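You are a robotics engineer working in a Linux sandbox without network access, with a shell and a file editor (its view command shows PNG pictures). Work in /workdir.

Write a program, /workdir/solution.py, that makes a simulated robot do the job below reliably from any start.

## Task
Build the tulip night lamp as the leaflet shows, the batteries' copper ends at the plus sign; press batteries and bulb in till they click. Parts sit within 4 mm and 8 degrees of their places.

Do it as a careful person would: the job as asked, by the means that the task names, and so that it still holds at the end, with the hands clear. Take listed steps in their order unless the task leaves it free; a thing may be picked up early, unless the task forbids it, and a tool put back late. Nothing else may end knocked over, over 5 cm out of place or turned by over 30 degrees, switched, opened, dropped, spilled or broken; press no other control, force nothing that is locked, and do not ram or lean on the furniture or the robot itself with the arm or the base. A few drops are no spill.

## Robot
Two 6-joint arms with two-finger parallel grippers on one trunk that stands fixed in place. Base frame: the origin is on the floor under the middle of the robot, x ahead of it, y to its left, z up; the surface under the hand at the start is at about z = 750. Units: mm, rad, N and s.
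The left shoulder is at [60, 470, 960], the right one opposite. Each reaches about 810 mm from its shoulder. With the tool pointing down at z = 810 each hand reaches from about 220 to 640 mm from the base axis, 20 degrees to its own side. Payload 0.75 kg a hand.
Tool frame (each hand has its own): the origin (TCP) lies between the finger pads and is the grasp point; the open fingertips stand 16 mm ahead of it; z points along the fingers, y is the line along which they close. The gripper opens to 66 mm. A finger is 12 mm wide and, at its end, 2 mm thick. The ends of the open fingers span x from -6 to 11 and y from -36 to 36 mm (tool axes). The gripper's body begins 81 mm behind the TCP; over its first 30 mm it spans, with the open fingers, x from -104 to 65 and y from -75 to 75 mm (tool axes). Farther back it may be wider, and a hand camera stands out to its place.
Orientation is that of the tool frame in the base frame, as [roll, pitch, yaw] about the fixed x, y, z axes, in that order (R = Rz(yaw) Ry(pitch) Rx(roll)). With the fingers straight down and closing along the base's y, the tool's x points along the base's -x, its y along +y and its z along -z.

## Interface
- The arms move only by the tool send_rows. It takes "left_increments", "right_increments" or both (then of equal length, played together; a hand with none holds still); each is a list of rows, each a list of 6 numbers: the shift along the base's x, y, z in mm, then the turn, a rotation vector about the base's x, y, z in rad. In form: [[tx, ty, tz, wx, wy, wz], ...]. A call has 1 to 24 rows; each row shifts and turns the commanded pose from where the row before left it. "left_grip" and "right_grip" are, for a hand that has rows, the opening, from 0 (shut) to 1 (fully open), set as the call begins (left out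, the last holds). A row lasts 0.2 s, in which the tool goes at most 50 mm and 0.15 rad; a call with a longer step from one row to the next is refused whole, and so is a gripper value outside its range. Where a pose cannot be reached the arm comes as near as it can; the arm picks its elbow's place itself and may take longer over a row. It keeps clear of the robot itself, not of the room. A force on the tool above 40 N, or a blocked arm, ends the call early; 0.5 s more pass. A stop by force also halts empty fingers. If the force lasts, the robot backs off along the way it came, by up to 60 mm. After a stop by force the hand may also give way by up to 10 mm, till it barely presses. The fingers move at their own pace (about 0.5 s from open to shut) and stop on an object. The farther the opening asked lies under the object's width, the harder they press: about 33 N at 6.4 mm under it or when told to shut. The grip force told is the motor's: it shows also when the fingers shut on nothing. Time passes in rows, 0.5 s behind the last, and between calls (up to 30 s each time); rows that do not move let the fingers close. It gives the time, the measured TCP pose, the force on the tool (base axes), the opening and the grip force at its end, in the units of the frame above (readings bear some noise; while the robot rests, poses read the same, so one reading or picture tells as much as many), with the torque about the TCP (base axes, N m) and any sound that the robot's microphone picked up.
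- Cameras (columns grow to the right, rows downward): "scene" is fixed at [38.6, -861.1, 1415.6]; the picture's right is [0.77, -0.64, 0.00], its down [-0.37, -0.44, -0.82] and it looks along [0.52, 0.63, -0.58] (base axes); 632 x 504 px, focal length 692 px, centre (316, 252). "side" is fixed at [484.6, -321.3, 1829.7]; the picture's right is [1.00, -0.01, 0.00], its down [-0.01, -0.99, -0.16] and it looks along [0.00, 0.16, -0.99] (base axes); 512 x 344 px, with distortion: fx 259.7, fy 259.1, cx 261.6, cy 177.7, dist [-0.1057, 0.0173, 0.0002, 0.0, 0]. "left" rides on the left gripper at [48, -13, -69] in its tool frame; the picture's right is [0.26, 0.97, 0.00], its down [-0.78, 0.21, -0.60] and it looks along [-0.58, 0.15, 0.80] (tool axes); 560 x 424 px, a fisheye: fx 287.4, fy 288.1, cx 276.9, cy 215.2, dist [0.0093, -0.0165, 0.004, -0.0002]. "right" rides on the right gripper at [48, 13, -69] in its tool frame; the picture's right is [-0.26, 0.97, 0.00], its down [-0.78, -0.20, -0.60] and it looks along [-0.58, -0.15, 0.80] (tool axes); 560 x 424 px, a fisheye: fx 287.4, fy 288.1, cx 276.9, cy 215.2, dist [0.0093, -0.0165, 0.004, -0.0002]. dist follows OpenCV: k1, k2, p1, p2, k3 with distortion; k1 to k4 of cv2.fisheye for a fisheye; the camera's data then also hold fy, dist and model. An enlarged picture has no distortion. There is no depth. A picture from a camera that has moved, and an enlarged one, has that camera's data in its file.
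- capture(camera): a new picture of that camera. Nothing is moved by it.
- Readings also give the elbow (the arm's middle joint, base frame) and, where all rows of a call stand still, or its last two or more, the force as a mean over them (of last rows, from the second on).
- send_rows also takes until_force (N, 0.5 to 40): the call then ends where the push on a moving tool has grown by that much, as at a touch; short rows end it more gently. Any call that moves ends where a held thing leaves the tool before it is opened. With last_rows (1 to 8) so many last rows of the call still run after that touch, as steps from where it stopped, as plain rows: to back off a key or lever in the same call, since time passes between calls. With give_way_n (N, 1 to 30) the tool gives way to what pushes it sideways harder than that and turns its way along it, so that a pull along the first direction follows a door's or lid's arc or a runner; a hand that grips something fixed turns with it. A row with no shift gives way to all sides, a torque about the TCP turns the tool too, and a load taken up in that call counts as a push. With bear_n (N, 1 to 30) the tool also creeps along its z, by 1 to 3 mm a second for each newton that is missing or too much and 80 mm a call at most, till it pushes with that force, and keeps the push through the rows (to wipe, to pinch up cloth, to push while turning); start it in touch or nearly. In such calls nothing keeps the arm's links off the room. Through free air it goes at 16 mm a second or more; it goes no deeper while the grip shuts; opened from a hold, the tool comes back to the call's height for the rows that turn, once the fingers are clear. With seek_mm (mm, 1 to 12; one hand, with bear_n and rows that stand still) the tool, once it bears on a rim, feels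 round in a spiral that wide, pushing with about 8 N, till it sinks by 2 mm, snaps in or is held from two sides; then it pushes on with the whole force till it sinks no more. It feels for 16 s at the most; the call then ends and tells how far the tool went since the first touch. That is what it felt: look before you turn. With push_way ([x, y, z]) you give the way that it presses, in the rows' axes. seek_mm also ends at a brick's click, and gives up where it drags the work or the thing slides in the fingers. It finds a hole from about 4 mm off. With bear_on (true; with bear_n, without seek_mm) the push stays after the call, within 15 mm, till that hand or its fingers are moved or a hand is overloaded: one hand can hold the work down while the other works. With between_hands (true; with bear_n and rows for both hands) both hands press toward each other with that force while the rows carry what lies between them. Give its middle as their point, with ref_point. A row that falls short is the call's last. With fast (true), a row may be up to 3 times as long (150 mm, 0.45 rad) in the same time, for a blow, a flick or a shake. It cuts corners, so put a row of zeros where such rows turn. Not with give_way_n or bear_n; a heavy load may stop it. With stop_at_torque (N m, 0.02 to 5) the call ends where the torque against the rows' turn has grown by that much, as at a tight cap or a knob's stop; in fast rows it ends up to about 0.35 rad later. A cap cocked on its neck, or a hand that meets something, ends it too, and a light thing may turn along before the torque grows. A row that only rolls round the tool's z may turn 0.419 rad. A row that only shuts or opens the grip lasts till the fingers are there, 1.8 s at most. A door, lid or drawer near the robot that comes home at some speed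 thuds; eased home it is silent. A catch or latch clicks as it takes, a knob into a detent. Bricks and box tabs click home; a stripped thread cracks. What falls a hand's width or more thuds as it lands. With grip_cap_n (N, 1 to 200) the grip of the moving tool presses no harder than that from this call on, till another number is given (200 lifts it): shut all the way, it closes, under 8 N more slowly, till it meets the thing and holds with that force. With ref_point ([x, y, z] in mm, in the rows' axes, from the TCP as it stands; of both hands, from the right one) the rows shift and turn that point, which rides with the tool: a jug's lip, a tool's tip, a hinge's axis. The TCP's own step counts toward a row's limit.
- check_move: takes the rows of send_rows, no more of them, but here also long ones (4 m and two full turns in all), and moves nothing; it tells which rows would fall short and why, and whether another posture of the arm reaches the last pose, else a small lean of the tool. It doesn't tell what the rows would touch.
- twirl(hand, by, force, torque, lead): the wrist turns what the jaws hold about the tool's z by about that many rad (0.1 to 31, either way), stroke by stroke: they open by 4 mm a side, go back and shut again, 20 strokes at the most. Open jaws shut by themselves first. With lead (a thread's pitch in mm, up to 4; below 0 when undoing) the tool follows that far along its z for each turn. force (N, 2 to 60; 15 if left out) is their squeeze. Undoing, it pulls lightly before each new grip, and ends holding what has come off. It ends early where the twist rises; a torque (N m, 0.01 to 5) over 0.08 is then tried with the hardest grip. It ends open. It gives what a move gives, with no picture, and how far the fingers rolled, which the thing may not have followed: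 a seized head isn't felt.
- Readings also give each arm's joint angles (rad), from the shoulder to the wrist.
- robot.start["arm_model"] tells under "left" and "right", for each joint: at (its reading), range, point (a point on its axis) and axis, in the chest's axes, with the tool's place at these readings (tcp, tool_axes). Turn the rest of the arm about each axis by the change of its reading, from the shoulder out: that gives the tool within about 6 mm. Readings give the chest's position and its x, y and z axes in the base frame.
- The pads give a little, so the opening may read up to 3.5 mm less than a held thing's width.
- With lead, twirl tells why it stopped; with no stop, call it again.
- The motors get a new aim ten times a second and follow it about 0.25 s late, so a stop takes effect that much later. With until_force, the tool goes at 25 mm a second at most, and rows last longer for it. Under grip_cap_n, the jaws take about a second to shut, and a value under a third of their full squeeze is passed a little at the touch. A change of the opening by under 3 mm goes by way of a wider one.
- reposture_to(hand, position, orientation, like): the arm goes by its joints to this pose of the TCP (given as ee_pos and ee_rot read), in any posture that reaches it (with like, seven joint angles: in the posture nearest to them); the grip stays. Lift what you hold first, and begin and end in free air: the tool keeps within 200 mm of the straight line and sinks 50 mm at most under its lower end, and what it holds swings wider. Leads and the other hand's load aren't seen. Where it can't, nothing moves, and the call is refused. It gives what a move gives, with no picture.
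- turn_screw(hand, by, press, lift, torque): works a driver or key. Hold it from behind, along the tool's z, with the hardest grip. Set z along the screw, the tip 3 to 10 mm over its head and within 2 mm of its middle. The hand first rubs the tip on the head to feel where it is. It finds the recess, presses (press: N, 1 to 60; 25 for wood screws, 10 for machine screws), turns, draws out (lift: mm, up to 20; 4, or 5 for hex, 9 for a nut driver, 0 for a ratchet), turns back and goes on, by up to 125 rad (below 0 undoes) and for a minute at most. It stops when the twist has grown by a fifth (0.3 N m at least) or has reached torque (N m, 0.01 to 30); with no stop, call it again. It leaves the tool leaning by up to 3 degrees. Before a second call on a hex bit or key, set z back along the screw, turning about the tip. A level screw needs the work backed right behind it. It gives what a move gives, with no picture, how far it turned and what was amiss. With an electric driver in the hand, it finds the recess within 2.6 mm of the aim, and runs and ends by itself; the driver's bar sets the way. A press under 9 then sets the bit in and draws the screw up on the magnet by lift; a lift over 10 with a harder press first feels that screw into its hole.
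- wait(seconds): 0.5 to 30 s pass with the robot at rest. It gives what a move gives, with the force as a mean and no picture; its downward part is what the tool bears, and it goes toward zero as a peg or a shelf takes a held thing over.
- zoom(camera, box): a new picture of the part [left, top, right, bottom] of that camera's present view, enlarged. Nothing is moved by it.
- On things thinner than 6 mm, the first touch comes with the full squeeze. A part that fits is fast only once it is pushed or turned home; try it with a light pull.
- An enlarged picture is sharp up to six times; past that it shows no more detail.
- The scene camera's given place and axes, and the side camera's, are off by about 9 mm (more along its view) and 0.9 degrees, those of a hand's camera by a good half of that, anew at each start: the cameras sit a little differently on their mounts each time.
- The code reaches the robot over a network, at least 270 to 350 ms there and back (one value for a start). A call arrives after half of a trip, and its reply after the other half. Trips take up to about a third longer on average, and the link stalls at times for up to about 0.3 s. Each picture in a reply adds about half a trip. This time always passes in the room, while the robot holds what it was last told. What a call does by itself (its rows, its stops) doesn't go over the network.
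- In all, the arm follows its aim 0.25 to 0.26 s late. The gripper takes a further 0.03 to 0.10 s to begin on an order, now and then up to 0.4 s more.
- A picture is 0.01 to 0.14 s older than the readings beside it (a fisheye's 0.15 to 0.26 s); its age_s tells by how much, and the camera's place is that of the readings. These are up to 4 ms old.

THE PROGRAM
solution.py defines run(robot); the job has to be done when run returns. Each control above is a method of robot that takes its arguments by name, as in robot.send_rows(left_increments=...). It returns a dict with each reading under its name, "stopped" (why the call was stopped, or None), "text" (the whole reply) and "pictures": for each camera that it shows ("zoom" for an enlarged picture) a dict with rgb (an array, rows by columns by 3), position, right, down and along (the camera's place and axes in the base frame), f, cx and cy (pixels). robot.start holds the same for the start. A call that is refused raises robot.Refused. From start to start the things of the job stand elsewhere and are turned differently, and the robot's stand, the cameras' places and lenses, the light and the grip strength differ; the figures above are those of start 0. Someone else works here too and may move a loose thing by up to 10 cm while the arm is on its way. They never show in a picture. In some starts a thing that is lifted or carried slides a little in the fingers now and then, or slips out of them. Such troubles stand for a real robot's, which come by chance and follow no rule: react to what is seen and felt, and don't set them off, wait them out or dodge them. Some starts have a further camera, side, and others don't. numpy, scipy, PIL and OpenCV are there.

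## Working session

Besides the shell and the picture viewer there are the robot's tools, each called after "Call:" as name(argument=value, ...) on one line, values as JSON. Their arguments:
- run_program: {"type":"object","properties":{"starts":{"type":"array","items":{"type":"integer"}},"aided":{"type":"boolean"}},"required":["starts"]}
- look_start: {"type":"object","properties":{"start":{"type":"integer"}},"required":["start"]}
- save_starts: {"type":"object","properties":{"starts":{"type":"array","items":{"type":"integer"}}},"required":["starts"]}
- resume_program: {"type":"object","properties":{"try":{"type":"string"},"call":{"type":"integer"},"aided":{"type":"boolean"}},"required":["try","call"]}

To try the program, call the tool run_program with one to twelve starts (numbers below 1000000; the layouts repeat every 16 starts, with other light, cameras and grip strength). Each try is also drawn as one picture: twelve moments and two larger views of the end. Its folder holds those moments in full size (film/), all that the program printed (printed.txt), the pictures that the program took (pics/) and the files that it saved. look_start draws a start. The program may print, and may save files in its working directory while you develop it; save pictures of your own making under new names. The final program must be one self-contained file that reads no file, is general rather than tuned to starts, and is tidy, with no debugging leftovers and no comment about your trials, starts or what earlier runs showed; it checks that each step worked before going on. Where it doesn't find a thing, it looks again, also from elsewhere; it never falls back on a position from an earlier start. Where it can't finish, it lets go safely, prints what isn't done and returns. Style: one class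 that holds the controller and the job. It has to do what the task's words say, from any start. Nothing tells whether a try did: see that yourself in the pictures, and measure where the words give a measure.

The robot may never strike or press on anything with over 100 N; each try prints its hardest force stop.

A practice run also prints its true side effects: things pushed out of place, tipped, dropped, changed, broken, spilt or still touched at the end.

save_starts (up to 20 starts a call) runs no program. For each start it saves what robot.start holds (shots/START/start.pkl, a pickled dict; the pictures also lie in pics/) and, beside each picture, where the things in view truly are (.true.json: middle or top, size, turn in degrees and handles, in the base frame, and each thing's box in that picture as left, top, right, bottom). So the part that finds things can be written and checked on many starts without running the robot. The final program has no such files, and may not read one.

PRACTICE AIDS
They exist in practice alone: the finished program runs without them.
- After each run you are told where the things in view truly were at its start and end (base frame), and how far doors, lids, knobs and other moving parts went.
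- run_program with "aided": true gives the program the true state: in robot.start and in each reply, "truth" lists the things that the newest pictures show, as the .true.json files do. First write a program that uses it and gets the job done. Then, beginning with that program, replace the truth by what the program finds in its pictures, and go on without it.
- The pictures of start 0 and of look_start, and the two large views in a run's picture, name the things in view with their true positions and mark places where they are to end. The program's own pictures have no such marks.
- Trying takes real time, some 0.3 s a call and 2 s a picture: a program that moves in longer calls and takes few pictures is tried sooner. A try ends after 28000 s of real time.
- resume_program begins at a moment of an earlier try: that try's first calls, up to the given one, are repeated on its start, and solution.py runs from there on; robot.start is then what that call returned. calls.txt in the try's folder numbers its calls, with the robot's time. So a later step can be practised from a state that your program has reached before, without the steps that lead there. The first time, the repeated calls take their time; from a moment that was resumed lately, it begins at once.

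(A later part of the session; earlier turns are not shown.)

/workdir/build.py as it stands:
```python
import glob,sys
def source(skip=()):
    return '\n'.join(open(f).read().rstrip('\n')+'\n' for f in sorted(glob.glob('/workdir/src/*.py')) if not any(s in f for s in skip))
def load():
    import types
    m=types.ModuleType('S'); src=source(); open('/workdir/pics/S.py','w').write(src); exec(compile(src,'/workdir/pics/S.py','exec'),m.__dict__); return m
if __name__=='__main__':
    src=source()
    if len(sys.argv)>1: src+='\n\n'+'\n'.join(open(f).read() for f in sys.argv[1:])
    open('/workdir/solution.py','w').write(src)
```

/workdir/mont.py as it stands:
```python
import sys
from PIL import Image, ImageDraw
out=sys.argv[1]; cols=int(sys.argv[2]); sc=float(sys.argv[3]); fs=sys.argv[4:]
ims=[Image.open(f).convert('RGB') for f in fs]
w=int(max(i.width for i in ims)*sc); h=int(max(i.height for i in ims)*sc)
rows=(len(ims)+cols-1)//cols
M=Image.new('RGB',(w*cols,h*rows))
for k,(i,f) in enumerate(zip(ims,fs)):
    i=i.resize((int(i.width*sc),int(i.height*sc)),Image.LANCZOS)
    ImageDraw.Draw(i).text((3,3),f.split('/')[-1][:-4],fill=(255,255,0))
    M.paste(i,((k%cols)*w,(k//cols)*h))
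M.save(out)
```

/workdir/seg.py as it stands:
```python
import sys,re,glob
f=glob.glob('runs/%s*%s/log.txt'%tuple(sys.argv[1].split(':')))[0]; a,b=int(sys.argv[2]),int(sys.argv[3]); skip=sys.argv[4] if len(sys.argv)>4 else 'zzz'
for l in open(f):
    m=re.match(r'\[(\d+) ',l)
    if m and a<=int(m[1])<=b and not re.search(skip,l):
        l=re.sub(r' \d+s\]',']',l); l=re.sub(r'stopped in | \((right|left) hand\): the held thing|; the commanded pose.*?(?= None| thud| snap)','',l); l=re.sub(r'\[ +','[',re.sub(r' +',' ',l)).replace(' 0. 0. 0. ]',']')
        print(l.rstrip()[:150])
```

```bash
cd /workdir; grep -H '####' runs/032_*/log.txt | sed -E 's#runs/032_start([0-9]+)/log.txt:\[([0-9]+) [0-9]+s\] \#+ +(.*)#\3 @\1:\2#' | sed -E 's/ +/ /g; s/\[ /[/g; s/ \]/]/g; s/ tNone//g' | sort | cut -c1-175
```

```text
cap3two up0.0 w26 lean-0 stops0 23.3/3.6 T(z758 t1) P+ 23.2/2.3 (z802 t1) [-0.1 -2. 2.6 -0.4 0.3 3.3] placed True [-0. -0.3 -0.2 -0.2 -0.6 0.9] @124:396
cap3two up0.0 w26 lean-0 stops0 24.5/2.6 T(z758 t0) P+ 24.4/1.6 (z798 t1) [-0.1 0.3 2.2 0.8 -0.5 0.9] placed True [-0.1 -0.1 -0.1 0.2 -0.1 0.2] @125:210
cap3two up0.0 w26 lean-0 stops0 26.0/2.6 T(z758 t0) P+ 24.3/2.5 (z800 t6) [0.3 1.7 -0.8 7. 0.2 3.] placed True [-0.2 0. 0.2 0.2 1.1 0.3] @133:360
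cap3two up0.0 w26 lean-0 stops1 23.4/3.7 T(z757 t0) P+ 23.3/3.4 (z797 t1) [-0. -0.4 2.1 0.9 -0.8 -1.1] placed True [0. -0.2 -0.2 -0.2 -0.1 0.1] @134:321
cap3two up0.0 w26 lean-15 stops0 23.4/3.0 T(z758 t0) P+ 23.4/3.0 (z800 t0) [-0.8 -1.7 2.2 0.4 -0.1 1.2] placed True [0.1 -0.1 0.1 -0.3 -0.5 0.] @138:197
cap3two up0.0 w26 lean-15 stops0 24.3/1.7 T(z758 t0) P+ 24.3/1.5 (z802 t0) [0.3 -0.4 1.5 1.3 -0. 0.] placed True [-0. 0.1 -0. 0.3 0.2 0.] @129:355
cap3two up0.0 w26 lean15 stops0 23.4/2.5 T(z758 t0) P+ 23.3/2.6 (z796 t0) [0.4 0.3 1.5 1.2 -0.5 -0.] placed True [0.1 0.4 0.3 0.8 -0.1 -0.2] @131:384
cap3two up0.0 w26 lean15 stops0 23.7/2.9 T(z757 t0) P+ 23.7/2.3 (z801 t0) [0. 1.4 1. 2.3 0.1 0.5] placed True [-0. 0.1 -0. -1. 0.7 0.3] @135:372
cap3two up0.0 w26 lean15 stops1 22.5/3.9 T(z757 t0) P+ 22.5/3.6 (z795 t0) [-0.2 0.8 3.1 -0.6 -0.1 -3.1] placed True [0.1 0.4 0.7 1.1 -0.6 -3.] @137:380
cap3two up0.0 w26 lean15 stops1 22.9/3.2 T(z758 t0) P+ 22.9/3.3 (z798 t1) [-0.1 2.3 0.5 1.4 2.5 0.7] placed True [0.2 0.4 -0.3 -0.5 -0.3 0.] @123:114
cap3two up0.0 w26 lean15 stops1 23.0/3.5 T(z758 t0) P+ 23.0/2.8 (z795 t0) [0.2 2. 1.3 1.6 1. 2.9] placed True [-0.1 0.1 -0.1 -0.2 0.3 0.6] @127:164
cap3two up0.0 w26 lean15 stops1 28.3/0.0 T(z757 t0) P+ 23.1/3.0 (z797 t0) [-0.3 0.8 0.2 1.6 2.3 -5.6] placed True [0.2 -0.5 0.4 -0.1 -0.2 -3.] @132:179
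cap3two up2.5 w26 lean-0 stops0 22.7/3.8 T(z757 t0) P+ 22.6/3.6 (z801 t0) [0.2 1. 1.4 1.1 -0.3 0.3] placed True [0.1 -0.2 1.3 1. -0.5 0.1] @132:368
cap3two up2.5 w26 lean-0 stops0 23.4/2.7 T(z757 t0) P+ 23.4/2.6 (z801 t0) [0.3 1.5 3.6 1.5 -0.6 1.2] placed True [-0. 0.1 -0.1 0.4 0.5 -0.] @129:187
cap3two up2.5 w26 lean-0 stops0 24.5/2.3 T(z757 t0) P+ 24.5/1.4 (z798 t0) [-0.1 0.4 2.6 1.1 -0.1 2.5] placed True [-0. 0.2 0.1 1.5 -1. 0.9] @125:389
cap3two up2.5 w26 lean-15 stops0 22.1/2.5 T(z758 t0) P+ 22.8/3.5 (z801 t0) [-0.2 -3. 2.5 0.7 0.5 0.8] placed True [-0. -0.1 -0. -0.2 -0.3 0.4] @134:150
cap3two up2.5 w26 lean-15 stops0 24.7/1.9 T(z757 t0) P+ 24.6/1.5 (z801 t2) [0.1 1.4 0.7 3.1 0.6 2.3] placed True [0. -0.8 -0.1 -6.9 0.5 2.4] @133:197
cap3two up2.5 w26 lean-15 stops1 22.7/3.8 T(z758 t0) P+ 22.7/3.5 (z798 t1) [-0. 0.7 1.4 1.1 1. 0.1] placed True [-0. 0.3 0.2 2.6 0.1 -2.9] @123:293
cap3two up2.5 w26 lean15 stops0 23.4/3.1 T(z757 t0) P+ 23.4/2.5 (z798 t0) [0.4 -1.5 3. -0.6 -0.3 1.7] placed True [0.2 0.5 0.7 0.6 -0.1 -2.2] @138:371
cap3two up2.5 w26 lean15 stops0 24.2/2.0 T(z757 t0) P+ 24.2/2.1 (z798 t0) [0.2 1.9 2.6 1.6 1.2 1.6] placed True [-0.1 -0.1 0.1 -0. 0.5 0.1] @127:330
cap3two up2.5 w26 lean15 stops1 22.4/3.7 T(z758 t0) P+ 22.4/3.3 (z798 t1) [0.2 -0.5 3.5 0.3 1.7 1.4] placed True [-0. -0. 0.2 0.5 0.4 0.9] @124:212
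cap3two up2.5 w26 lean15 stops1 22.9/3.2 T(z758 t0) P+ 22.8/2.0 (z796 t1) [-0.4 1.4 0.9 5.7 0.6 -0.9] placed True [-0.3 -1.5 -2.6 3.3 0.2 0.] @137:179
cap3two up2.5 w26 lean15 stops2 23.0/3.7 T(z758 t0) P+ 23.0/3.8 (z798 t0) [0.3 2.2 1.4 0.4 -0.6 1.2] placed True [-0. 0.7 -0.4 1.6 -0.7 8.1] @135:200
cap3two up2.5 w26 lean30 stops0 23.9/8.2 T(z758 t0) P+ 23.4/3.1 (z796 t0) [0. -2.3 2.5 -3.6 -0.3 -0.5] placed True [-0. -0.3 -0.3 1.3 0.1 -2.8] @131:211
cap4 up0.0 w26 lean-0 stops0 22.9/4.0 T(z757 t0) P+ 22.8/3.7 (z800 t1) [0. -0.9 1.1 -0.6 -0.3 1.6] placed True [-0.1 0.2 0.8 0.7 1.6 0.] @124:179
cap4 up0.0 w26 lean-0 stops0 23.2/3.1 T(z758 t1) P+ 23.1/2.9 (z798 t1) [0.2 -0.3 2.9 -0.2 0.2 -1.7] placed True [0. 0. 0.1 0. 0.7 -0.8] @125:359
cap4 up0.0 w26 lean-0 stops0 25.4/3.0 T(z758 t0) P+ 24.0/2.3 (z801 t1) [0.1 1.6 -0.2 0.4 0.9 -3.7] placed True [0.2 0.4 -0.6 0.1 -0.1 -0.] @133:168
cap4 up0.0 w26 lean-15 stops0 23.4/3.5 T(z758 t0) P+ 23.4/3.7 (z800 t0) [-0. 0.8 1.9 1.1 -0.8 0.8] placed True [-0. -0.1 -0.2 -0.1 0. -0.] @129:160
cap4 up0.0 w26 lean-15 stops0 23.9/2.4 T(z758 t0) P+ 23.9/2.8 (z799 t1) [-0.2 -0.4 1.2 0.7 -0.3 -0.6] placed True [-0. -0.1 0. -0.2 -0.2 -0.1] @134:122
cap4 up0.0 w26 lean-15 stops1 23.1/3.6 T(z758 t0) P+ 23.1/3.6 (z799 t1) [0.1 -0.4 0.5 0.1 -0.4 -0.1] placed True [-0. 0.2 -0.3 2.6 -0.4 -2.] @123:444
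cap4 up0.0 w26 lean-15 stops1 23.3/2.5 T(z758 t0) P+ 22.8/2.2 (z797 t1) [0.4 -2.7 2.1 -0.1 0.1 -2.] placed True [-0.3 -0.5 1.7 -1.2 1.1 -8.3] @137:149
cap4 up0.0 w26 lean15 stops0 23.0/2.6 T(z758 t0) P+ 23.2/3.4 (z799 t0) [0. 2.7 0.2 2.6 1.6 1.1] placed True [-0.1 -0.4 0.4 -0.6 -0.1 0.1] @132:335
cap4 up0.0 w26 lean15 stops0 23.3/3.4 T(z757 t0) P+ 23.3/3.1 (z799 t0) [0.1 -1.5 -0.8 1.5 1. 1.] placed True [-0.1 -0.1 0.1 -0. 0.4 0.2] @127:301
cap4 up0.0 w26 lean15 stops1 22.7/3.9 T(z758 t0) P+ 22.7/3.9 (z798 t0) [0.4 0. 2.6 0.5 0.2 0.2] placed True [0. 0.2 0.2 1.6 -0.1 -0.5] @138:342
cap4 up0.0 w26 lean15 stops1 23.3/3.4 T(z758 t0) P+ 23.3/3.2 (z798 t0) [0.1 0.7 -0.9 2. 0.3 -0.3] placed True [-0.1 0.1 0.2 0. 0.5 0.4] @135:170
cap4 up0.0 w26 lean30 stops1 23.3/2.9 T(z758 t0) P+ 23.3/3.2 (z793 t0) [0.2 1.1 -0.2 -2.2 -0.1 1.2] placed True [-0.1 -0.5 -0.4 -0.7 -0.2 0.6] @131:179
cap4 up2.5 w26 lean-0 stops0 23.2/3.3 T(z757 t0) P+ 22.9/3.3 (z803 t0) [0.2 0.3 2.1 1.8 -0.5 0.9] placed True [-0.1 -0. -0. 0. -0.3 0.3] @133:332
cap4 up2.5 w26 lean-0 stops0 23.3/3.6 T(z757 t0) P+ 23.3/3.4 (z798 t1) [-0. -0.5 0.6 0.1 0.3 0.8] placed True [0.1 0. 0.2 -0.2 -0.7 -0.2] @124:362
cap4 up2.5 w26 lean-0 stops0 23.4/3.2 T(z757 t0) P+ 23.3/2.9 (z799 t0) [0.7 -1.3 2.6 -0.4 -0.5 -1.] placed True [-0. 0. 0.2 0.1 0.8 -0.1] @138:165
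cap4 up2.5 w26 lean-0 stops1 22.5/3.6 T(z758 t0) P+ 22.5/3.2 (z797 t1) [-0.2 -0.2 3.3 0.1 1.5 -2.] placed True [0.1 0.2 -0.1 0.4 0.2 0.1] @132:146
cap4 up2.5 w26 lean-0 stops1 23.1/3.4 T(z758 t0) P+ 23.1/3.5 (z797 t1) [0.3 -0.1 -0.9 0.2 -0.4 -1.1] placed True [-0.1 0.1 0. 0.2 0.2 0.1] @129:327
cap4 up2.5 w26 lean-15 stops1 22.8/2.2 T(z758 t1) P+ 22.8/2.7 (z796 t1) [-0.1 -0. 1.9 -0. 0.5 -0.9] placed True [0.5 -2.3 2.7 -6.8 -1.5 -16.9] @137:347
cap4 up2.5 w26 lean-15 stops1 22.9/3.8 T(z758 t0) P+ 22.9/3.8 (z797 t1) [0.1 -0.5 0.4 0.6 0.2 3.3] placed True [0.1 0.1 0.8 0. -0.4 2.2] @135:344
cap4 up2.5 w26 lean15 stops0 22.8/3.5 T(z758 t0) P+ 23.0/3.6 (z801 t0) [-0. 0. 2.2 0.8 -0.4 -1.7] placed True [0.1 -0. 0.2 -0.3 -0.3 -1.4] @134:293
cap4 up2.5 w26 lean15 stops0 23.3/3.1 T(z757 t0) P+ 23.3/3.3 (z799 t0) [0. 3.1 3.7 2.4 1.9 0.8] placed True [0.1 0.3 -0.2 -0.4 0.1 0.1] @127:134
cap4 up2.5 w26 lean15 stops0 23.5/3.0 T(z757 t0) P+ 23.5/2.9 (z798 t0) [0.1 -1.1 2.6 0.3 0.3 -0.4] placed True [-0. 0.1 0. 0.1 0.6 -0.7] @125:180
cap4 up2.5 w26 lean15 stops2 23.1/3.9 T(z758 t0) P+ 23.1/3.6 (z798 t0) [-0. -0.1 -0.5 1.1 1.3 -2.9] placed True [0.1 -0.2 0.2 -0.3 -0.3 -0.3] @123:263
cap4 up2.5 w26 lean30 stops0 23.3/3.6 T(z757 t0) P+ 23.3/2.8 (z795 t0) [0.3 -1.3 2.9 -2.4 -0.7 0.5] placed True [-0.1 -0.7 -0.6 -0.9 -0.1 0.3] @131:345
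cur up0.0 w26 lean-0 stops0 24.2/1.8 T(z758 t1) P+ 24.2/2.0 (z799 t1) [0. -1.7 0.9 0.6 0.9 -0.3] placed True [-0. -0.1 0.2 -0. 0.1 -0.1] @124:241
cur up0.0 w26 lean-0 stops0 24.6/2.3 T(z758 t1) P+ 24.6/1.6 (z800 t1) [0.3 1. 1.6 1.2 -0.1 -0.6] placed True [-0. 0.1 -0. 0.3 0.4 0.1] @129:214
cur up0.0 w26 lean-0 stops1 24.3/1.2 T(z758 t0) P+ 24.3/2.0 (z798 t1) [-0.1 -0.1 1.7 1.2 -0.1 -0.2] placed True [-0. -0.1 -0.2 0.5 -0.2 0.3] @134:179
cur up0.0 w26 lean-0 stops2 20.0/15.0 T(z758 t0) P- (z758 t0) @125:407
cur up0.0 w26 lean-15 stops0 24.3/2.8 T(z757 t0) P+ 24.3/1.6 (z788 t1) [0.3 -0.1 -0. -0.1 1.6 -0.] placed True [-0. -0. 0. 0. 0.2 0.1] @137:209
cur up0.0 w26 lean-15 stops2 24.8/3.6 T(z758 t3) P- (z757 t0) @133:217
cur up0.0 w26 lean-15 stops3 24.4/1.7 T(z758 t0) P+ 24.3/2.1 (z798 t1) [0.1 -0. -0.1 1.5 0.6 1.7] placed True [-0. -0.1 0.2 -0.2 0.3 -0.1] @123:324
cur up0.0 w26 lean15 stops0 24.4/2.3 T(z757 t0) P+ 24.4/1.9 (z793 t0) [0.1 1.2 0.3 1.3 0.1 1.3] placed True [-0.1 0.3 -0.1 0. 0.2 0.4] @135:228
cur up0.0 w26 lean15 stops1 29.7/0.0 T(z758 t0) P- (z758 t0) @127:347
cur up0.0 w26 lean15 stops2 24.6/1.4 T(z758 t0) P+ 24.5/1.7 (z797 t0) [0.4 -1.8 2.9 0.8 -0. 0.1] placed True [0.1 -0. 0.9 0.6 -0.5 -1.2] @138:400
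cur up0.0 w26 lean15 stops2 24.6/1.7 T(z758 t0) P+ 24.6/2.1 (z797 t0) [0.2 1. 0. 1.7 0.3 4.9] placed True [-0.3 -0.3 0.5 0.9 1. 0.7] @132:399
cur up0.0 w26 lean30 stops0 24.5/2.9 T(z758 t0) P- (z757 t0) @131:233
cur up2.5 w26 lean-0 stops0 24.5/2.1 T(z758 t0) P+ 24.6/1.3 (z801 t0) [0. -1.7 1.7 0.6 -0.3 1.6] placed True [0.1 -0.2 0.4 -0.4 -1.8 0.6] @124:429
cur up2.5 w26 lean-0 stops0 24.9/1.9 T(z757 t0) P+ 24.6/1.9 (z799 t0) [-0.1 -1.3 2.2 0.5 -0.1 0.3] placed True [-0. 0.1 0. 0.8 -0. 0.7] @134:348
cur up2.5 w26 lean-0 stops1 24.4/2.1 T(z757 t0) P+ 24.3/1.7 (z801 t2) [0.3 0.3 0.6 2.6 0.2 1.1] placed True [-0. 0.1 -0. 0.1 0.4 0.2] @133:388
cur up2.5 w26 lean-15 stops0 24.7/1.7 T(z758 t0) P+ 24.6/1.6 (z796 t0) [0.4 -0.2 0.5 0.2 1.1 0.] placed True [-0. -0.7 1.6 -7.5 -0.1 2.] @137:410
cur up2.5 w26 lean15 stops0 24.3/2.2 T(z757 t0) P+ 24.3/1.8 (z798 t0) [0.2 0.2 1.1 0.5 -0.4 -0.] placed True [0. 0. -0. 0.2 0.2 -0.1] @129:383
cur up2.5 w26 lean15 stops1 24.0/4.4 T(z757 t0) P+ 24.6/1.0 (z798 t0) [0.3 -2.1 4. 0.9 0.2 0.5] placed True [0. -0.7 2.8 2.2 -1. -0.] @138:223
cur up2.5 w26 lean15 stops1 24.4/1.2 T(z758 t0) P+ 24.4/1.9 (z798 t0) [-0. 1.8 -0.3 1.5 1.8 -1.] placed True [0. -0. 0. 0. 0.1 -0.] @123:144
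cur up2.5 w26 lean15 stops1 24.6/1.9 T(z758 t0) P+ 24.6/1.4 (z798 t0) [-0.2 2.1 0.1 2.1 2.4 -1.] placed True [0.1 0.2 0. 0.8 0.2 0.1] @132:212
cur up2.5 w26 lean15 stops1 24.6/7.1 T(z757 t0) P- (z757 t0) @127:184
cur up2.5 w26 lean15 stops1 25.0/1.8 T(z758 t3) P- (z757 t0) @135:389
cur up2.5 w26 lean15 stops2 24.6/1.1 T(z758 t0) P+ 24.6/1.7 (z797 t0) [0.4 0.8 1.1 1.7 1.4 -3.] placed True [0.2 0.2 -0.1 -0.2 -0.2 -0.7] @125:239
cur up2.5 w26 lean30 stops0 24.7/1.2 T(z758 t1) P+ 24.7/1.8 (z796 t0) [0.3 -2.4 3.1 -2.6 -0.7 1.1] placed True [-0.1 -0.9 -0.5 -2.4 -0.2 0.6] @131:414
g215 up0.0 w26 lean-0 stops0 22.4/5.1 T(z758 t1) P+ 21.9/4.0 (z798 t1) [0.1 -1.3 1.8 -0.2 -0.1 0.3] placed True [0.1 -0. 0.8 1.4 -0.9 0.4] @124:122
g215 up0.0 w26 lean-0 stops1 22.2/3.5 T(z758 t0) P+ 22.2/3.4 (z798 t1) [0.2 1.1 2.4 0.7 -0.1 -1.4] placed True [0.1 0. 1.2 0.4 -1.1 -2.3] @135:114
g215 up0.0 w26 lean-0 stops1 22.3/4.0 T(z758 t0) P+ 22.3/4.7 (z798 t1) [0. 0.4 0.4 0.7 0.8 1.1] placed True [-0. -0.1 0.1 -0.1 0.3 0.] @123:382
g215 up0.0 w26 lean-0 stops1 22.6/4.2 T(z758 t0) P+ 22.6/4.5 (z797 t1) [-0.1 -0.9 2. 0.7 -0.6 -1.1] placed True [0. -0. 0. 0.1 0.1 -0.] @134:234
g215 up0.0 w26 lean-15 stops2 22.3/4.3 T(z758 t0) P+ 22.3/4.3 (z800 t0) [0.2 1.1 -0.5 0.3 0.2 -1.1] placed True [0. 0. 0. 0.2 0.2 0.1] @133:108
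g215 up0.0 w26 lean15 P- (z757 t0) @137:86
g215 up0.0 w26 lean15 stops0 22.2/4.7 T(z757 t0) P+ 22.2/4.6 (z799 t0) [0.1 0.8 0.8 0.2 0.5 -0.4] placed True [0.1 0.2 0.1 0.6 -0.3 -0.1] @129:103
g215 up0.0 w26 lean15 stops2 22.0/4.4 T(z758 t0) P+ 22.0/5.0 (z795 t0) [0.2 0.3 0.1 1.7 0.8 3.4] placed True [-0.1 0.2 -0.1 -0.5 0.4 1.] @127:407
g215 up0.0 w26 lean15 stops2 22.1/4.9 T(z758 t0) P+ 22.1/4.7 (z796 t1) [0.6 -0.2 -0.3 0.7 0.4 4.4] placed True [-0. 0.5 -0.4 -0.3 -0. 1.3] @125:299
g215 up0.0 w26 lean15 stops2 22.4/3.8 T(z758 t0) P+ 22.4/3.5 (z797 t1) [0.4 -1. 4.2 1.2 0.2 0.1] placed True [0. 0.4 0.5 0.5 -0.4 -0.5] @138:283
g215 up0.0 w26 lean15 stops3 21.7/1.7 T(z758 t0) P+ 22.3/3.6 (z796 t1) [1. 0. -2.1 -10.3 -0.5 2.7] placed True [0.5 -0.7 0.2 -3.8 0. 0.9] @132:462
g215 up0.0 w26 lean30 stops1 22.2/4.4 T(z758 t0) P+ 22.2/4.4 (z795 t1) [0.3 -1.5 1.4 -1.8 -0.7 -0.1] placed True [-0.1 -0.9 -0.6 -1.3 0. 0.3] @131:115
g215 up2.5 w26 lean-0 stops0 22.2/4.6 T(z758 t0) P+ 22.2/4.3 (z798 t1) [0.2 -0.2 -0. 0.4 -0.2 -0.7] placed True [-0. 0.1 0. 0.2 0.2 0.1] @129:270
g215 up2.5 w26 lean-0 stops0 22.3/4.9 T(z758 t1) P+ 22.3/4.7 (z801 t1) [0.2 0.4 0.1 1.4 0.4 -0.1] placed True [-0.1 -0.3 0. -4.1 1.2 -0.5] @133:281
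g215 up2.5 w26 lean-0 stops1 22.5/4.7 T(z758 t0) P+ 21.7/0.0 (z757 t0) [-1.6 4.7 -4.9 29.6 -2.5 3.7] placed False [-0. 0. 0. -0. 0. -0.] @125:119
g215 up2.5 w26 lean-0 stops1 22.6/4.1 T(z758 t0) P+ 22.6/3.9 (z797 t1) [-0. -1.6 1.9 0.4 -0.4 0.] placed True [-0. 0.1 0.1 0.1 0. 0.3] @134:404
g215 up2.5 w26 lean-0 stops3 22.3/3.2 T(z758 t0) P+ 22.3/4.0 (z798 t1) [-0.3 -0.6 0.5 -0.3 0.5 -6.8] placed True [0.3 0.2 -0.2 0.3 0.3 -2.3] @123:203
g215 up2.5 w26 lean15 stops0 22.1/4.9 T(z758 t1) P+ 21.9/4.1 (z800 t1) [0.3 -0.9 2.2 -0.8 0.2 0.5] placed True [0.1 0.5 0.4 0.5 -0.2 0.4] @124:303
g215 up2.5 w26 lean15 stops0 25.8/0.2 T(z758 t0) P+ 22.7/4.2 (z797 t0) [0. -1.2 2.4 0.7 -0.8 -1.2] placed True [-0.2 -0.1 1.2 1.3 0.6 -0.9] @137:270
g215 up2.5 w26 lean15 stops1 22.0/4.6 T(z758 t0) P+ 22.0/4.6 (z794 t0) [0.2 2. 1.3 0.6 0.4 2.] placed True [-0.1 -0. 0. -0.2 0.4 0.4] @127:243
g215 up2.5 w26 lean15 stops1 22.4/4.5 T(z758 t0) P+ 22.4/4.3 (z797 t1) [-0. 0.8 -0.3 1. 0.2 -0.2] placed True [0. 0. -0.1 -0.1 0.2 0.] @135:284
g215 up2.5 w26 lean15 stops3 21.8/5.0 T(z758 t0) P+ 21.6/0.0 (z757 t0) [-2.1 -1.5 -16.7 16.5 5.1 12.4] placed False [-0. -0. -0. 0. 0. 0.] @138:120
g215 up2.5 w26 lean15 stops3 23.3/6.8 T(z758 t1) P+ 21.6/5.2 (z798 t1) [0.4 -0.7 0.4 1.1 -0.2 5.1] placed True [-0.7 -0.4 0.5 1.4 1. 4.] @132:277
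g215 up2.5 w26 lean30 stops3 22.3/3.3 T(z758 t0) P+ 22.3/3.4 (z794 t1) [0.3 -2.6 4.9 -0.9 -0.5 0.7] placed True [0.2 -0.5 -0.2 -1.7 0.5 -2.] @131:294
g23 up0.0 w26 lean-0 stops1 23.2/3.3 T(z758 t0) P+ 23.2/2.5 (z798 t1) [-0.2 -0.1 0.6 0.5 2. -3.3] placed True [0.1 0.2 -0.2 1.3 0.1 -4.] @123:172
g23 up0.0 w26 lean-0 stops1 23.4/2.6 T(z757 t0) P+ 23.4/2.6 (z796 t1) [0.4 -0. 0.1 0.7 0.4 0.6] placed False [-0. 0. 0. -0. 0. -0.] @125:96
g23 up0.0 w26 lean-0 stops2 18.6/15.3 T(z758 t0) P- (z758 t0) @138:99
g23 up0.0 w26 lean-0 stops2 23.6/3.4 T(z758 t0) P+ 23.6/2.9 (z796 t1) [-0.1 1.3 -0.4 1.2 1.5 0.6] placed True [-0.1 0. 0.5 0.9 1.5 0.4] @132:244
g23 up0.0 w26 lean-0 stops3 23.7/1.2 T(z758 t0) P- (z757 t0) @133:407
g23 up0.0 w26 lean-15 stops0 23.5/3.1 T(z758 t1) P+ 23.5/3.3 (z800 t0) [-0.1 0.1 2.1 1.2 -0.6 -0.5] placed True [0. -0.1 -0.1 -0.1 -0.1 0.3] @129:412
g23 up0.0 w26 lean-15 stops0 23.5/5.0 T(z758 t0) P+ 23.4/3.2 (z799 t1) [-0.1 -2.2 1.2 -0.3 -0.4 0.8] placed True [-0. 0. 0.1 0.1 -0.1 -0.2] @134:377
g23 up0.0 w26 lean-15 stops3 23.4/0.2 T(z758 t0) P+ 23.3/2.1 (z799 t0) [-0.2 1. 0.6 0.2 -0. -4.5] placed True [-0.1 0.1 0.2 -0.5 1. -13.6] @135:420
g23 up0.0 w26 lean15 stops0 23.4/2.7 T(z757 t0) P+ 23.5/3.2 (z797 t0) [-0.4 0.6 1.4 0.2 0.7 -0.5] placed True [-0. 0.6 0.8 1.6 0.1 -0.5] @137:442
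g23 up0.0 w26 lean15 stops0 23.9/2.7 T(z757 t0) P+ 23.9/3.0 (z799 t1) [0.2 -0.1 1.9 -0.4 -0.1 1.4] placed True [0.1 0.2 0.2 0.1 -0.7 0.8] @124:460
g23 up0.0 w26 lean15 stops1 23.6/2.7 T(z758 t0) P+ 23.6/2.7 (z796 t0) [0.1 2.1 1.1 2.4 1.6 -0.7] placed True [0. 0.1 -0. -0.5 0.4 -0.3] @127:211
g23 up0.0 w26 lean30 stops1 23.6/2.7 T(z758 t0) P+ 23.6/2.4 (z793 t1) [0.2 -0.1 0.6 -1.6 -1. 0.3] placed True [-0. -0.4 -0.3 -0.8 -0.1 0.3] @131:445
g23 up2.5 w26 lean-0 stops0 23.7/3.1 T(z758 t1) P+ 23.7/2.9 (z799 t0) [-0.1 0.2 1.2 0.9 -0.5 -0.1] placed True [-0. -0. -0. 0. 0. 0.1] @129:243
g23 up2.5 w26 lean-0 stops0 23.8/2.9 T(z758 t0) P+ 23.8/2.2 (z798 t1) [0.4 0.1 0.9 0.3 1.1 0.3] placed True [-0.1 -0.1 0. -0.1 0.4 0.] @137:237
g23 up2.5 w26 lean-0 stops0 23.9/2.2 T(z757 t0) P+ 23.9/2.5 (z798 t1) [-0.1 0. 1.3 0.4 -0.3 0.3] placed True [-0. -0. -0.1 0.5 -0. 0.3] @134:207
g23 up2.5 w26 lean-0 stops0 23.9/3.1 T(z757 t0) P+ 23.8/2.5 (z798 t1) [-0. -0.3 1.8 0. 0.3 0.7] placed True [0.1 -0. 0.2 0.3 -0.9 -0.2] @124:271
g23 up2.5 w26 lean-0 stops1 23.7/3.0 T(z758 t0) P+ 23.7/3.4 (z796 t1) [0.4 1.5 2.3 1.4 1.6 -1.5] placed True [-0. 0.1 0.1 0.6 0.6 0.2] @125:270
g23 up2.5 w26 lean-15 stops2 23.8/1.5 T(z758 t0) P+ 23.4/2.3 (z790 t1) [0.1 1.4 -7.6 2. 0.1 1.5] placed True [0. 0.1 -0.2 0.3 -0.1 -0.1] @123:353
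g23 up2.5 w26 lean15 stops1 23.6/2.9 T(z758 t0) P+ 23.6/2.8 (z796 t1) [0.4 0.1 2.7 0.1 -0.1 -0.9] placed True [0.2 0.1 -0. 1.8 0.3 -0.8] @138:252
g23 up2.5 w26 lean15 stops2 23.3/2.4 T(z758 t0) P+ 23.3/1.7 (z798 t1) [-0.3 7.4 -6.2 5.9 1.7 -2.8] placed True [-0. 0.1 0. 3.4 0.2 -0.4] @135:257
g23 up2.5 w26 lean15 stops2 23.4/3.3 T(z758 t0) P+ 23.2/2.1 (z794 t1) [1.4 1.9 -3.5 -12. -1.3 5.1] placed True [-0.2 0.2 -0.1 -2.4 -0.5 2.3] @133:253
g23 up2.5 w26 lean15 stops2 23.5/2.1 T(z758 t0) P+ 23.5/3.2 (z796 t0) [0.2 2.1 -0.2 2.3 0.6 0.5] placed True [0. -0. -0. -0.1 0.2 -0.] @127:376
g23 up2.5 w26 lean15 stops2 23.5/2.4 T(z758 t0) P+ 23.4/2.0 (z796 t1) [0. 3.1 -0.7 3.3 6.8 -8.3] placed True [-0.4 -1.2 2.3 0.1 -4.4 -2.4] @132:431
g23 up2.5 w26 lean30 stops1 23.5/1.7 T(z758 t0) P+ 23.5/2.1 (z794 t0) [0.4 -3.3 4.7 -1.6 0.3 -0.9] placed True [-0. 0. 0. 0. 0.6 -0.8] @131:262
two23 up0.0 w26 lean-0 stops0 23.1/2.7 T(z757 t0) P+ 23.1/3.1 (z799 t0) [0.3 0.5 1.4 0.6 -0.5 -0.1] placed True [-0.1 0.1 -0. 0.1 0.5 0.1] @129:298
two23 up0.0 w26 lean-0 stops0 23.2/2.7 T(z758 t0) P+ 23.6/3.5 (z798 t0) [0. -1. 2. 1.4 -0.7 -0.3] placed True [-0.1 -0.1 -0.1 -0.1 -0. 0.2] @134:436
two23 up0.0 w26 lean-0 stops0 23.8/2.6 T(z758 t1) P+ 23.6/3.1 (z799 t1) [0.1 -0.9 1.1 0.6 -0.1 0.5] placed True [-0. 0. 0. 0.2 0.6 0.2] @124:333
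two23 up0.0 w26 lean-0 stops1 23.4/2.5 T(z758 t0) P+ 23.4/3.0 (z796 t0) [0.2 1.8 1.4 1. -0.1 -0.1] placed True [0.1 0.2 0.2 0.5 -0.6 0.4] @132:112
two23 up0.0 w26 lean-0 stops1 23.5/2.4 T(z758 t0) P+ 23.5/2.7 (z795 t0) [0.2 -0.8 1.9 1.1 0.6 -1.4] placed True [0. 0. 0.1 0.2 0.4 -0.5] @125:150
two23 up0.0 w26 lean-30 stops0 23.6/4.1 T(z758 t1) P- (z757 t0) @131:316
two23 up0.0 w26 lean15 stops0 23.6/3.0 T(z758 t0) P+ 23.6/3.4 (z797 t1) [-0.2 0.6 2.3 0. -0.2 -0.6] placed True [-0. 0.5 0.5 0.9 0.3 -0.5] @137:302
two23 up0.0 w26 lean15 stops1 23.3/3.6 T(z758 t0) P- (z757 t0) @133:304
two23 up0.0 w26 lean15 stops1 23.6/1.7 T(z758 t0) P- (z757 t0) @138:138
two23 up0.0 w26 lean15 stops1 23.6/2.7 T(z757 t0) P+ 23.6/2.7 (z798 t1) [0.1 2.5 0. 2.3 1.5 1.] placed True [-0. -0. 0. -0. 0.4 0.1] @123:233
two23 up0.0 w26 lean15 stops2 23.8/2.5 T(z758 t1) P+ 23.8/2.5 (z799 t1) [-0.2 -1. 0.5 0.2 0.4 -3.9] placed True [0.1 1. -0.8 0.8 1.1 -5.1] @135:315
two23 up0.0 w26 lean30 stops1 23.7/2.4 T(z758 t0) P+ 23.7/3.1 (z796 t1) [0.1 3. -1.4 1.6 1.1 1.1] placed True [0.2 0.2 -0. 0.9 -1.1 -0.2] @127:104
two23 up2.5 w26 lean-0 stops0 23.3/3.3 T(z758 t0) P+ 23.5/2.9 (z800 t1) [-0.1 -1.2 2.7 0.6 -0.5 -1.1] placed True [-0. -0.1 -0. -0.1 0.1 -0.] @134:263
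two23 up2.5 w26 lean-0 stops0 23.9/2.1 T(z758 t0) P+ 23.9/2.1 (z800 t0) [-0.1 -0.9 1.5 0.9 -0.1 -0.9] placed True [0. -0.1 0.1 0.1 -0.3 0.] @129:132
two23 up2.5 w26 lean-0 stops0 23.9/2.5 T(z757 t0) P+ 23.9/2.4 (z797 t1) [-0.3 0.1 1.4 0.6 -0.1 -0.4] placed True [-0.1 -0.2 -0.3 -0.1 -0.1 0.] @137:119
two23 up2.5 w26 lean-0 stops1 24.0/2.6 T(z758 t0) P+ 24.0/2.6 (z796 t1) [0.4 -0.1 -0.4 1.4 1.3 -1.1] placed True [0. 0.1 -0.2 0.1 0.6 0.3] @125:330
two23 up2.5 w26 lean-0 stops2 23.0/2.4 T(z758 t0) P+ 23.0/1.8 (z795 t1) [0.7 2.8 -3.1 5.9 -0.4 -5.9] placed True [-0.4 -4. 7.6 -5.8 0.4 -11.2] @132:309
two23 up2.5 w26 lean-0 stops3 24.1/3.2 T(z758 t0) P+ 23.4/1.6 (z790 t1) [0.3 -0.8 -7.7 -0.1 -1.2 -5.3] placed True [0.2 1.2 -1.7 1.5 -0.2 -11.7] @133:140
two23 up2.5 w26 lean-15 stops3 23.9/3.6 T(z758 t0) P+ 23.3/2.8 (z798 t1) [0.1 1.1 0.5 1.9 0.1 0.9] placed True [0. -0.1 0.1 -0.2 0.2 -0.1] @123:414
two23 up2.5 w26 lean15 stops0 23.6/2.7 T(z758 t1) P+ 23.6/2.9 (z801 t1) [0.2 -0.9 3.1 0.5 -0.2 -0.5] placed True [0.2 0.1 0.5 0.4 -0.5 -0.2] @124:151
two23 up2.5 w26 lean15 stops0 23.8/3.4 T(z758 t1) P+ 23.8/3.2 (z800 t0) [0.2 1.3 -1.2 1.9 0.7 0.2] placed True [-0.2 0.4 -0.1 0.2 0.5 0.7] @135:142
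two23 up2.5 w26 lean15 stops2 23.5/2.1 T(z758 t0) P+ 23.5/2.6 (z794 t1) [-0.4 -1. 1.2 1.5 2.7 -7.5] placed True [0.4 0.4 -0.4 0.1 -1.3 -1.6] @127:273
two23 up2.5 w26 lean15 stops2 23.6/3.0 T(z757 t0) P+ 23.6/2.6 (z797 t0) [0.4 0.2 2.7 1.1 0.7 1.4] placed True [0.2 -0.2 -0.1 0.9 -0.6 0.1] @138:313
two23 up2.5 w26 lean30 stops3 24.6/4.5 T(z758 t0) P+ 23.6/2.1 (z792 t1) [0.1 -1. 1.6 -2.7 0.3 0.3] placed True [0. -0.9 -0.1 -1.7 -0.8 0.2] @131:149
```

```bash
cd /workdir; cat dev.py | head -40; ls runs/031_start120/ | grep -E '^f(21[6-9]|22|23|25|26|27|32|33)' | tr '\n' ' '; python3 mont.py /tmp/m.png 4 1 runs/031_start120/f216_* runs/031_start120/f218_* runs/031_start120/f220_*bulb* runs/031_start120/f232_*bulb* runs/031_start120/f245_* runs/031_start120/f252_* runs/031_start120/f258_* runs/031_start120/f326_*; python3 seg.py 031:120 219 256 'fit ' | cut -c1-140
```

```text
import build, pickle, numpy as np, cv2, time, sys
from PIL import Image
S=build.load(); globals().update({k:v for k,v in S.__dict__.items() if not k.startswith('__')})
np.set_printoptions(precision=2,suppress=True,linewidth=200,legacy='1.25')
def mkview(p,mask=None,T=None):
    m=np.zeros(p['rgb'].shape[:2],np.float32) if mask is None else mask.astype(np.float32)
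    return Record(lens=lens_of(p),T=camera_of(p) if T is None else T,tone=cv2.GaussianBlur(p['rgb'].astype(np.float32),(0,0),.6),mask=m,rgb=p['rgb'])
def draw(v,edges,T=None,k=1,crop=None):
    im=cv2.resize((255*(np.clip(v.tone,0,255)/255)**.8).astype(np.uint8),None,fx=k,fy=k,interpolation=cv2.INTER_CUBIC)
    if edges is None: return im
    uv=pixels_of(v,apply(T,edges.points))
    for p,g in zip(uv,edges.good): cv2.circle(im,tuple(int(round(x)) for x in (p+.5)*k-.5),1,(0,255,255) if g else (255,0,0),-1)
    if crop:
        c=((uv.min(0)+uv.max(0))/2*k); r=max(np.ptp(uv,axis=0).max()*k*.6,30)
        im=cv2.warpAffine(im,np.array([[crop/2/r,0,crop/2-c[0]*crop/2/r],[0,crop/2/r,crop/2-c[1]*crop/2/r]]),(crop,crop),flags=cv2.INTER_AREA)
    return im
def sheet(ims,cols,name='pics/m.png'):
    h=max(i.shape[0] for i in ims); w=max(i.shape[1] for i in ims); M=np.zeros(((len(ims)+cols-1)//cols*h,cols*w,3),np.uint8)
    for k,i in enumerate(ims): M[k//cols*h:k//cols*h+i.shape[0],k%cols*w:k%cols*w+i.shape[1]]=i
    Image.fromarray(M).save(name)
def tune(make,par,free,cases,spreads,rounds=3,reaches=(3,2,2),minshare=.6):
    """cases: list of [views,T]; refines parameters of make(**par)"""
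    from scipy.spatial import cKDTree
    for it in range(rounds):
        shape=make(**par); alts=[make(**{**par,k:par[k]+.02}) for k in free]; H=np.eye(len(free))*.5; b=np.zeros(len(free)); sh=[]
        for c in cases:
            f=fit(c[0],shape,c[1],reaches,spreads); c[1]=f.T; sh.append(f.share)
            Hc=np.zeros((6+len(free),)*2); bc=np.zeros(6+len(free)); Hc[:6,:6]=np.diag(1/np.array(spreads,float)**2)
            for v,e,s in zip(c[0],f.edges,f.shares):
                if e is None or s<minshare: continue
                r,J=misfit(v,e,f.T); eye=apply(inv(f.T),v.T[:3,3]); cols=[]
                for a in alts:
                    P=outline(a,eye)[0]; d,i=cKDTree(P).query(e.points); cols.append(((P[i]-e.points)*J[:,:3]).sum(1)/.02*(d<.1))
                J=np.c_[J,np.array(cols).T]; w=np.minimum(3*e.worth,1)/(1+r**2)**2; Hc+=J.T@(J*w[:,None]); bc+=J.T@(w*r)
            g=Hc[6:,:6]@np.linalg.inv(Hc[:6,:6]); H+=Hc[6:,6:]-g@Hc[:6,6:]; b+=bc[6:]-g@bc[:6]
        x=np.linalg.solve(H,b)
        for k,d in zip(free,x): par[k]=round(par[k]+float(np.clip(d,-1,1)),2)
        print('share %.2f'%np.mean(sh),{k:par[k] for k in free})
    return par

f216_084_find_bulb.jpg f218_085_track_bulb.jpg f220_086_track_bulb.jpg f220_087_track_board.jpg f226_088_find_bulb.jpg f229_089_track_bulb.jpg f232_090_track_bulb.jpg f232_091_track_board.jpg f252_094_track_bulb.jpg f258_095_find_bulb.jpg f261_096_track_bulb.jpg f265_097_track_bulb.jpg f273_098_find_bulb.jpg f276_099_track_bulb.jpg f279_100_track_bulb.jpg f323_108_track_bulb.jpg f326_109_track_bulb.jpg f335_110_held_bulb.jpg f339_111_held_bulb.jpg [219] mv r [18.7 18.4 -21.4 8.3 -25.1 37.5] -> [557.3 -34.1 794.3] F [-6.3 -7.1 2.8] gap 28.1 g0.0
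[221] mv r [-3.5 2.3 -5.1 -1.9 -0.2 0.5] -> [554.3 -31.9 789. ] F [-7.4 -6. 2. ] gap 28.1 g0.0
[222] mv r [-1. 1.8 -4.2] -> [553.6 -30.1 784.8] F [-5.3 -6.3 2.5] gap 28.1 g0.0
[223] mv r [-0.6 0.6 -7.8] -> [554.9 -28.8 781.8] F [-5.7 -5.4 5.7] gap 28.1 g0.0
[224] mv r [2.9 2.7 62.5 1. -1.2 0.1] -> [551.6 -28.9 808. ] F [0.4 1. -4.4] gap 28.1 g0.1
[224] picked False
[229] plan bulb [521.7 -33. 754.4] right cost 30.7 via [388.1 -262.5 755.2] lean 130 gap 66
[230] mv r [30. 23.2 -48.2 27. 39.3 -69.4] -> [561.6 -33.7 841.9] F [1.5 0.4 1.1] gap 65.9 g0.2
[231] mv r [30. 23.2 -48.2 27. 39.3 -69.4] -> [555.5 -33.5 793.3] F [-7.3 -5.1 3. ] gap 65.9 g0.0
[233] mv r [-0.2 0.4 -4.1 1.8 -1.5 -0.1] -> [554.7 -32. 789.8] F [-4.4 -4.2 3. ] gap 65.9 g0.0
[234] mv r [-0.3 0.9 -6.1] -> [554.5 -32. 784.3] F [-5.5 -3.4 2.5] gap 65.9 g0.0
[235] mv r [-0.2 1.4 -2.] -> [554.9 -31.3 782.2] F [-7.3 -4.8 3.9] gap 65.9 g0.1
[236] mv r [-0.6 0.7 -6.9] -> [555. -29.9 776.8] F [-3.7 -2.4 2.6] gap 65.9 g0.0
[237] mv r [-0.8 -0.8 -8.5] -> [555.5 -29.5 771.2] F [-4.9 -4.3 3.6] gap 65.9 g0.0
[238] mv r [-0.7 -0.7 -2.9] -> [556. -29.3 770.9] F [-1.2 -0.8 4.8] gap 65.9 g0.1
[239] mv r [-0.7 -0.7 -2.7] -> [556.1 -29.4 770.8] F [-0.7 -3.6 8.9] gap 65.5 g0.0
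[240] mv r [0. 0. 0. 0. 0. 0.] -> [557.8 -30.5 769.6] F [1.4 -0.8 7.3] gap 30.3 g32.5
[241] ! right row 1 (right hand): the force on the tool passed its limit at 40 N (the reading None F [0.6 0.1 -0.7]
[241] mv r [0. 0. 0. 0. 0. 0.] -> [556. -28.3 770.9] F [0.6 0.1 -0.7] gap 62.7 g0.2
[242] mv r [0.4 0.3 49.2 0.2 -0.5 0.1] -> [555.8 -29. 801.6] F [9.1 5.4 -3.6] gap 62.7 g0.1
[242] picked False
[248] plan bulb [527.4 -38.6 754.3] right cost 22.4 via [382.9 -322.5 755.2] lean -110 gap 22
[249] mv r [47.4 33.5 -90. -46.8 -81.4 172.9] -> [539. -60.4 875.5] F [-0.3 0. 1.6] gap 21.7 g0.2
[250] mv r [47.4 33.5 -90. -46.8 -81.4 172.9] -> [558.9 -49.5 834.8] F [2. 1.6 2.6] gap 21.7 g0.0
[251] mv r [47.4 33.5 -90. -46.8 -81.4 172.9] -> [557.4 -47.1 789.5] F [-6.7 -6. 2.6] gap 21.7 g0.0
[253] mv r [-1.4 6.3 -1.4 0.8 -3.7 -0.7] -> [556.6 -40.4 788.7] F [-7.3 -6.1 2.2] gap 21.7 g0.0
[254] mv r [-1.3 1.7 -6.1] -> [555.4 -39. 784.8] F [-5.7 -4.9 2.5] gap 21.7 g0.1
[255] mv r [-0.2 0.6 -8.4] -> [558. -36.9 784.8] F [-4.9 -5.2 7.2] gap 21.7 g0.1
[256] mv r [2.8 2.7 62.2 1. -1.2 0. ] -> [553.1 -38. 806.2] F [0.9 -0.5 -4.2] gap 21.7 g0.0
[256] picked False
```

View /tmp/m.png

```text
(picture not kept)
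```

```bash
cd /workdir; ls shots/8/pics runs/031_start120/film; cat scene.py
```

```text
runs/031_start120/film:
00_0s.png
01_43s.png
02_100s.png
03_142s.png
04_205s.png
05_322s.png
06_447s.png
07_684s.png
08_801s.png
09_941s.png
10_1160s.png
11_1292s.png

shots/8/pics:
000_left.json
000_left.png
000_left.true.json
000_right.json
000_right.png
000_right.true.json
000_scene.json
000_scene.png
000_scene.true.json
000_side.json
000_side.png
000_side.true.json
from dev import *
KIND={'wooden lamp foot':'foot','green moss deck':'deck','pink chenille tulip':'tulip','clear dome':'dome','pink bow ring':'ring','teal battery':'battery','plug-in bulb':'bulb','tulip board':'board'}
def truths(s):
    T={}
    for f in glob.glob(f'shots/{s}/pics/*.true.json'):
        for t in json.load(open(f))['things']: T[t['name'],tuple(t['centre'])]=t
    return list(T.values())
def scene(s):
    b=builder(s); b.things=b.things[:1]; b.floor=762
    for t in truths(s):
        k=KIND.get(t['name'],'leaflet' if 'leaflet' in t['name'] else None); c=np.array(t['centre']); R=rot(Z*np.radians(t['yaw']))
        if k is None: continue
        if k=='leaflet': T=pose(rot(Z*np.radians(t['yaw']+90)),(*c[:2],750))@pose(p=X*-121.5)
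        elif k=='battery': T=pose(frame(R@X,Z),c)
        elif k=='bulb': R=frame(R@[0,-1,.09],Z); T=pose(R,c-R@Z*23)
        elif k=='ring': T=pose(R,np.r_[(c+R@Y*5)[:2],t['foot_top_z'][0]+1])
        else: T=pose(R,np.r_[c[:2],t['foot_top_z'][0]])
        b.things.append(new_thing(k,T))
    b.foot=b.of_kind('foot')[0]; b.lamp=[b.foot]; b.board=b.of_kind('board')[0]
    if not b.of_kind('leaflet'): b.things.append(new_thing('leaflet',pose(p=(max(600,b.foot.T[0,3]+65),-80,750))))
    return b
def lean_of(h): return np.degrees(np.arctan2(-h.T[2,0],-h.T[2,2]))
if __name__=='__main__':
  for s in map(int,sys.argv[1:]):
    b=scene(s); o=f'{s}:'; t0=time.time()
    def go(k,anchor,seat):
        global o
        if not [t for t in b.of_kind(k) if all(t is not p for p in b.lamp)]: o+=' (no %s)'%k; return new_thing(k,anchor.T@seat)
        t=b.loose(k); g=anchor.T@seat; p=b.choose(t,g)
        o+=f' {k[:3]} '+('%s%.1f/%.0f'%(p.arm.name[0],p.cost,lean_of(p.hold)) if p.cost<np.inf else 'inf')+('' if p.final else '*')
        if p.cost>9 and p.cost<np.inf:
            tool=(t.T@p.grasp)[None]; bl=arm_balls(p.arm.shoulder,tool,gripper(p.arm.name,round(p.gap)))[0]
            o+='(g%.0f s%.1f'%(p.gap,strain(p.arm.shoulder,tool)[0])+''.join(' %s %.1f r%.0f'%(x.kind,(r:=room(bl,[x],0)-.2*bl[:,3]).min(),bl[r.argmin(),3]) for x in b.besides(t) if (room(bl,[x],0)-.2*bl[:,3]).min()<1)+')'
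        t.T=g; b.lamp.append(t); return t
    for y in (-21,21): go('battery',b.foot,pose(frame(X,Z),(0,y,19.2)))
    d=go('deck',b.foot,pose(p=Z*30)); go('bulb',d,pose(p=Z*10))
    for h in sorted(DECK_HOLES, key=lambda hole: -np.linalg.norm(apply(d.T, hole) - SHOULDERS['right'])): go('tulip',d,pose(p=h+Z*4))
    d=go('dome',b.foot,pose(p=Z*34)); go('ring',d,pose(p=Z*143)); print(o,'%.0fs'%(time.time()-t0),flush=True)
```

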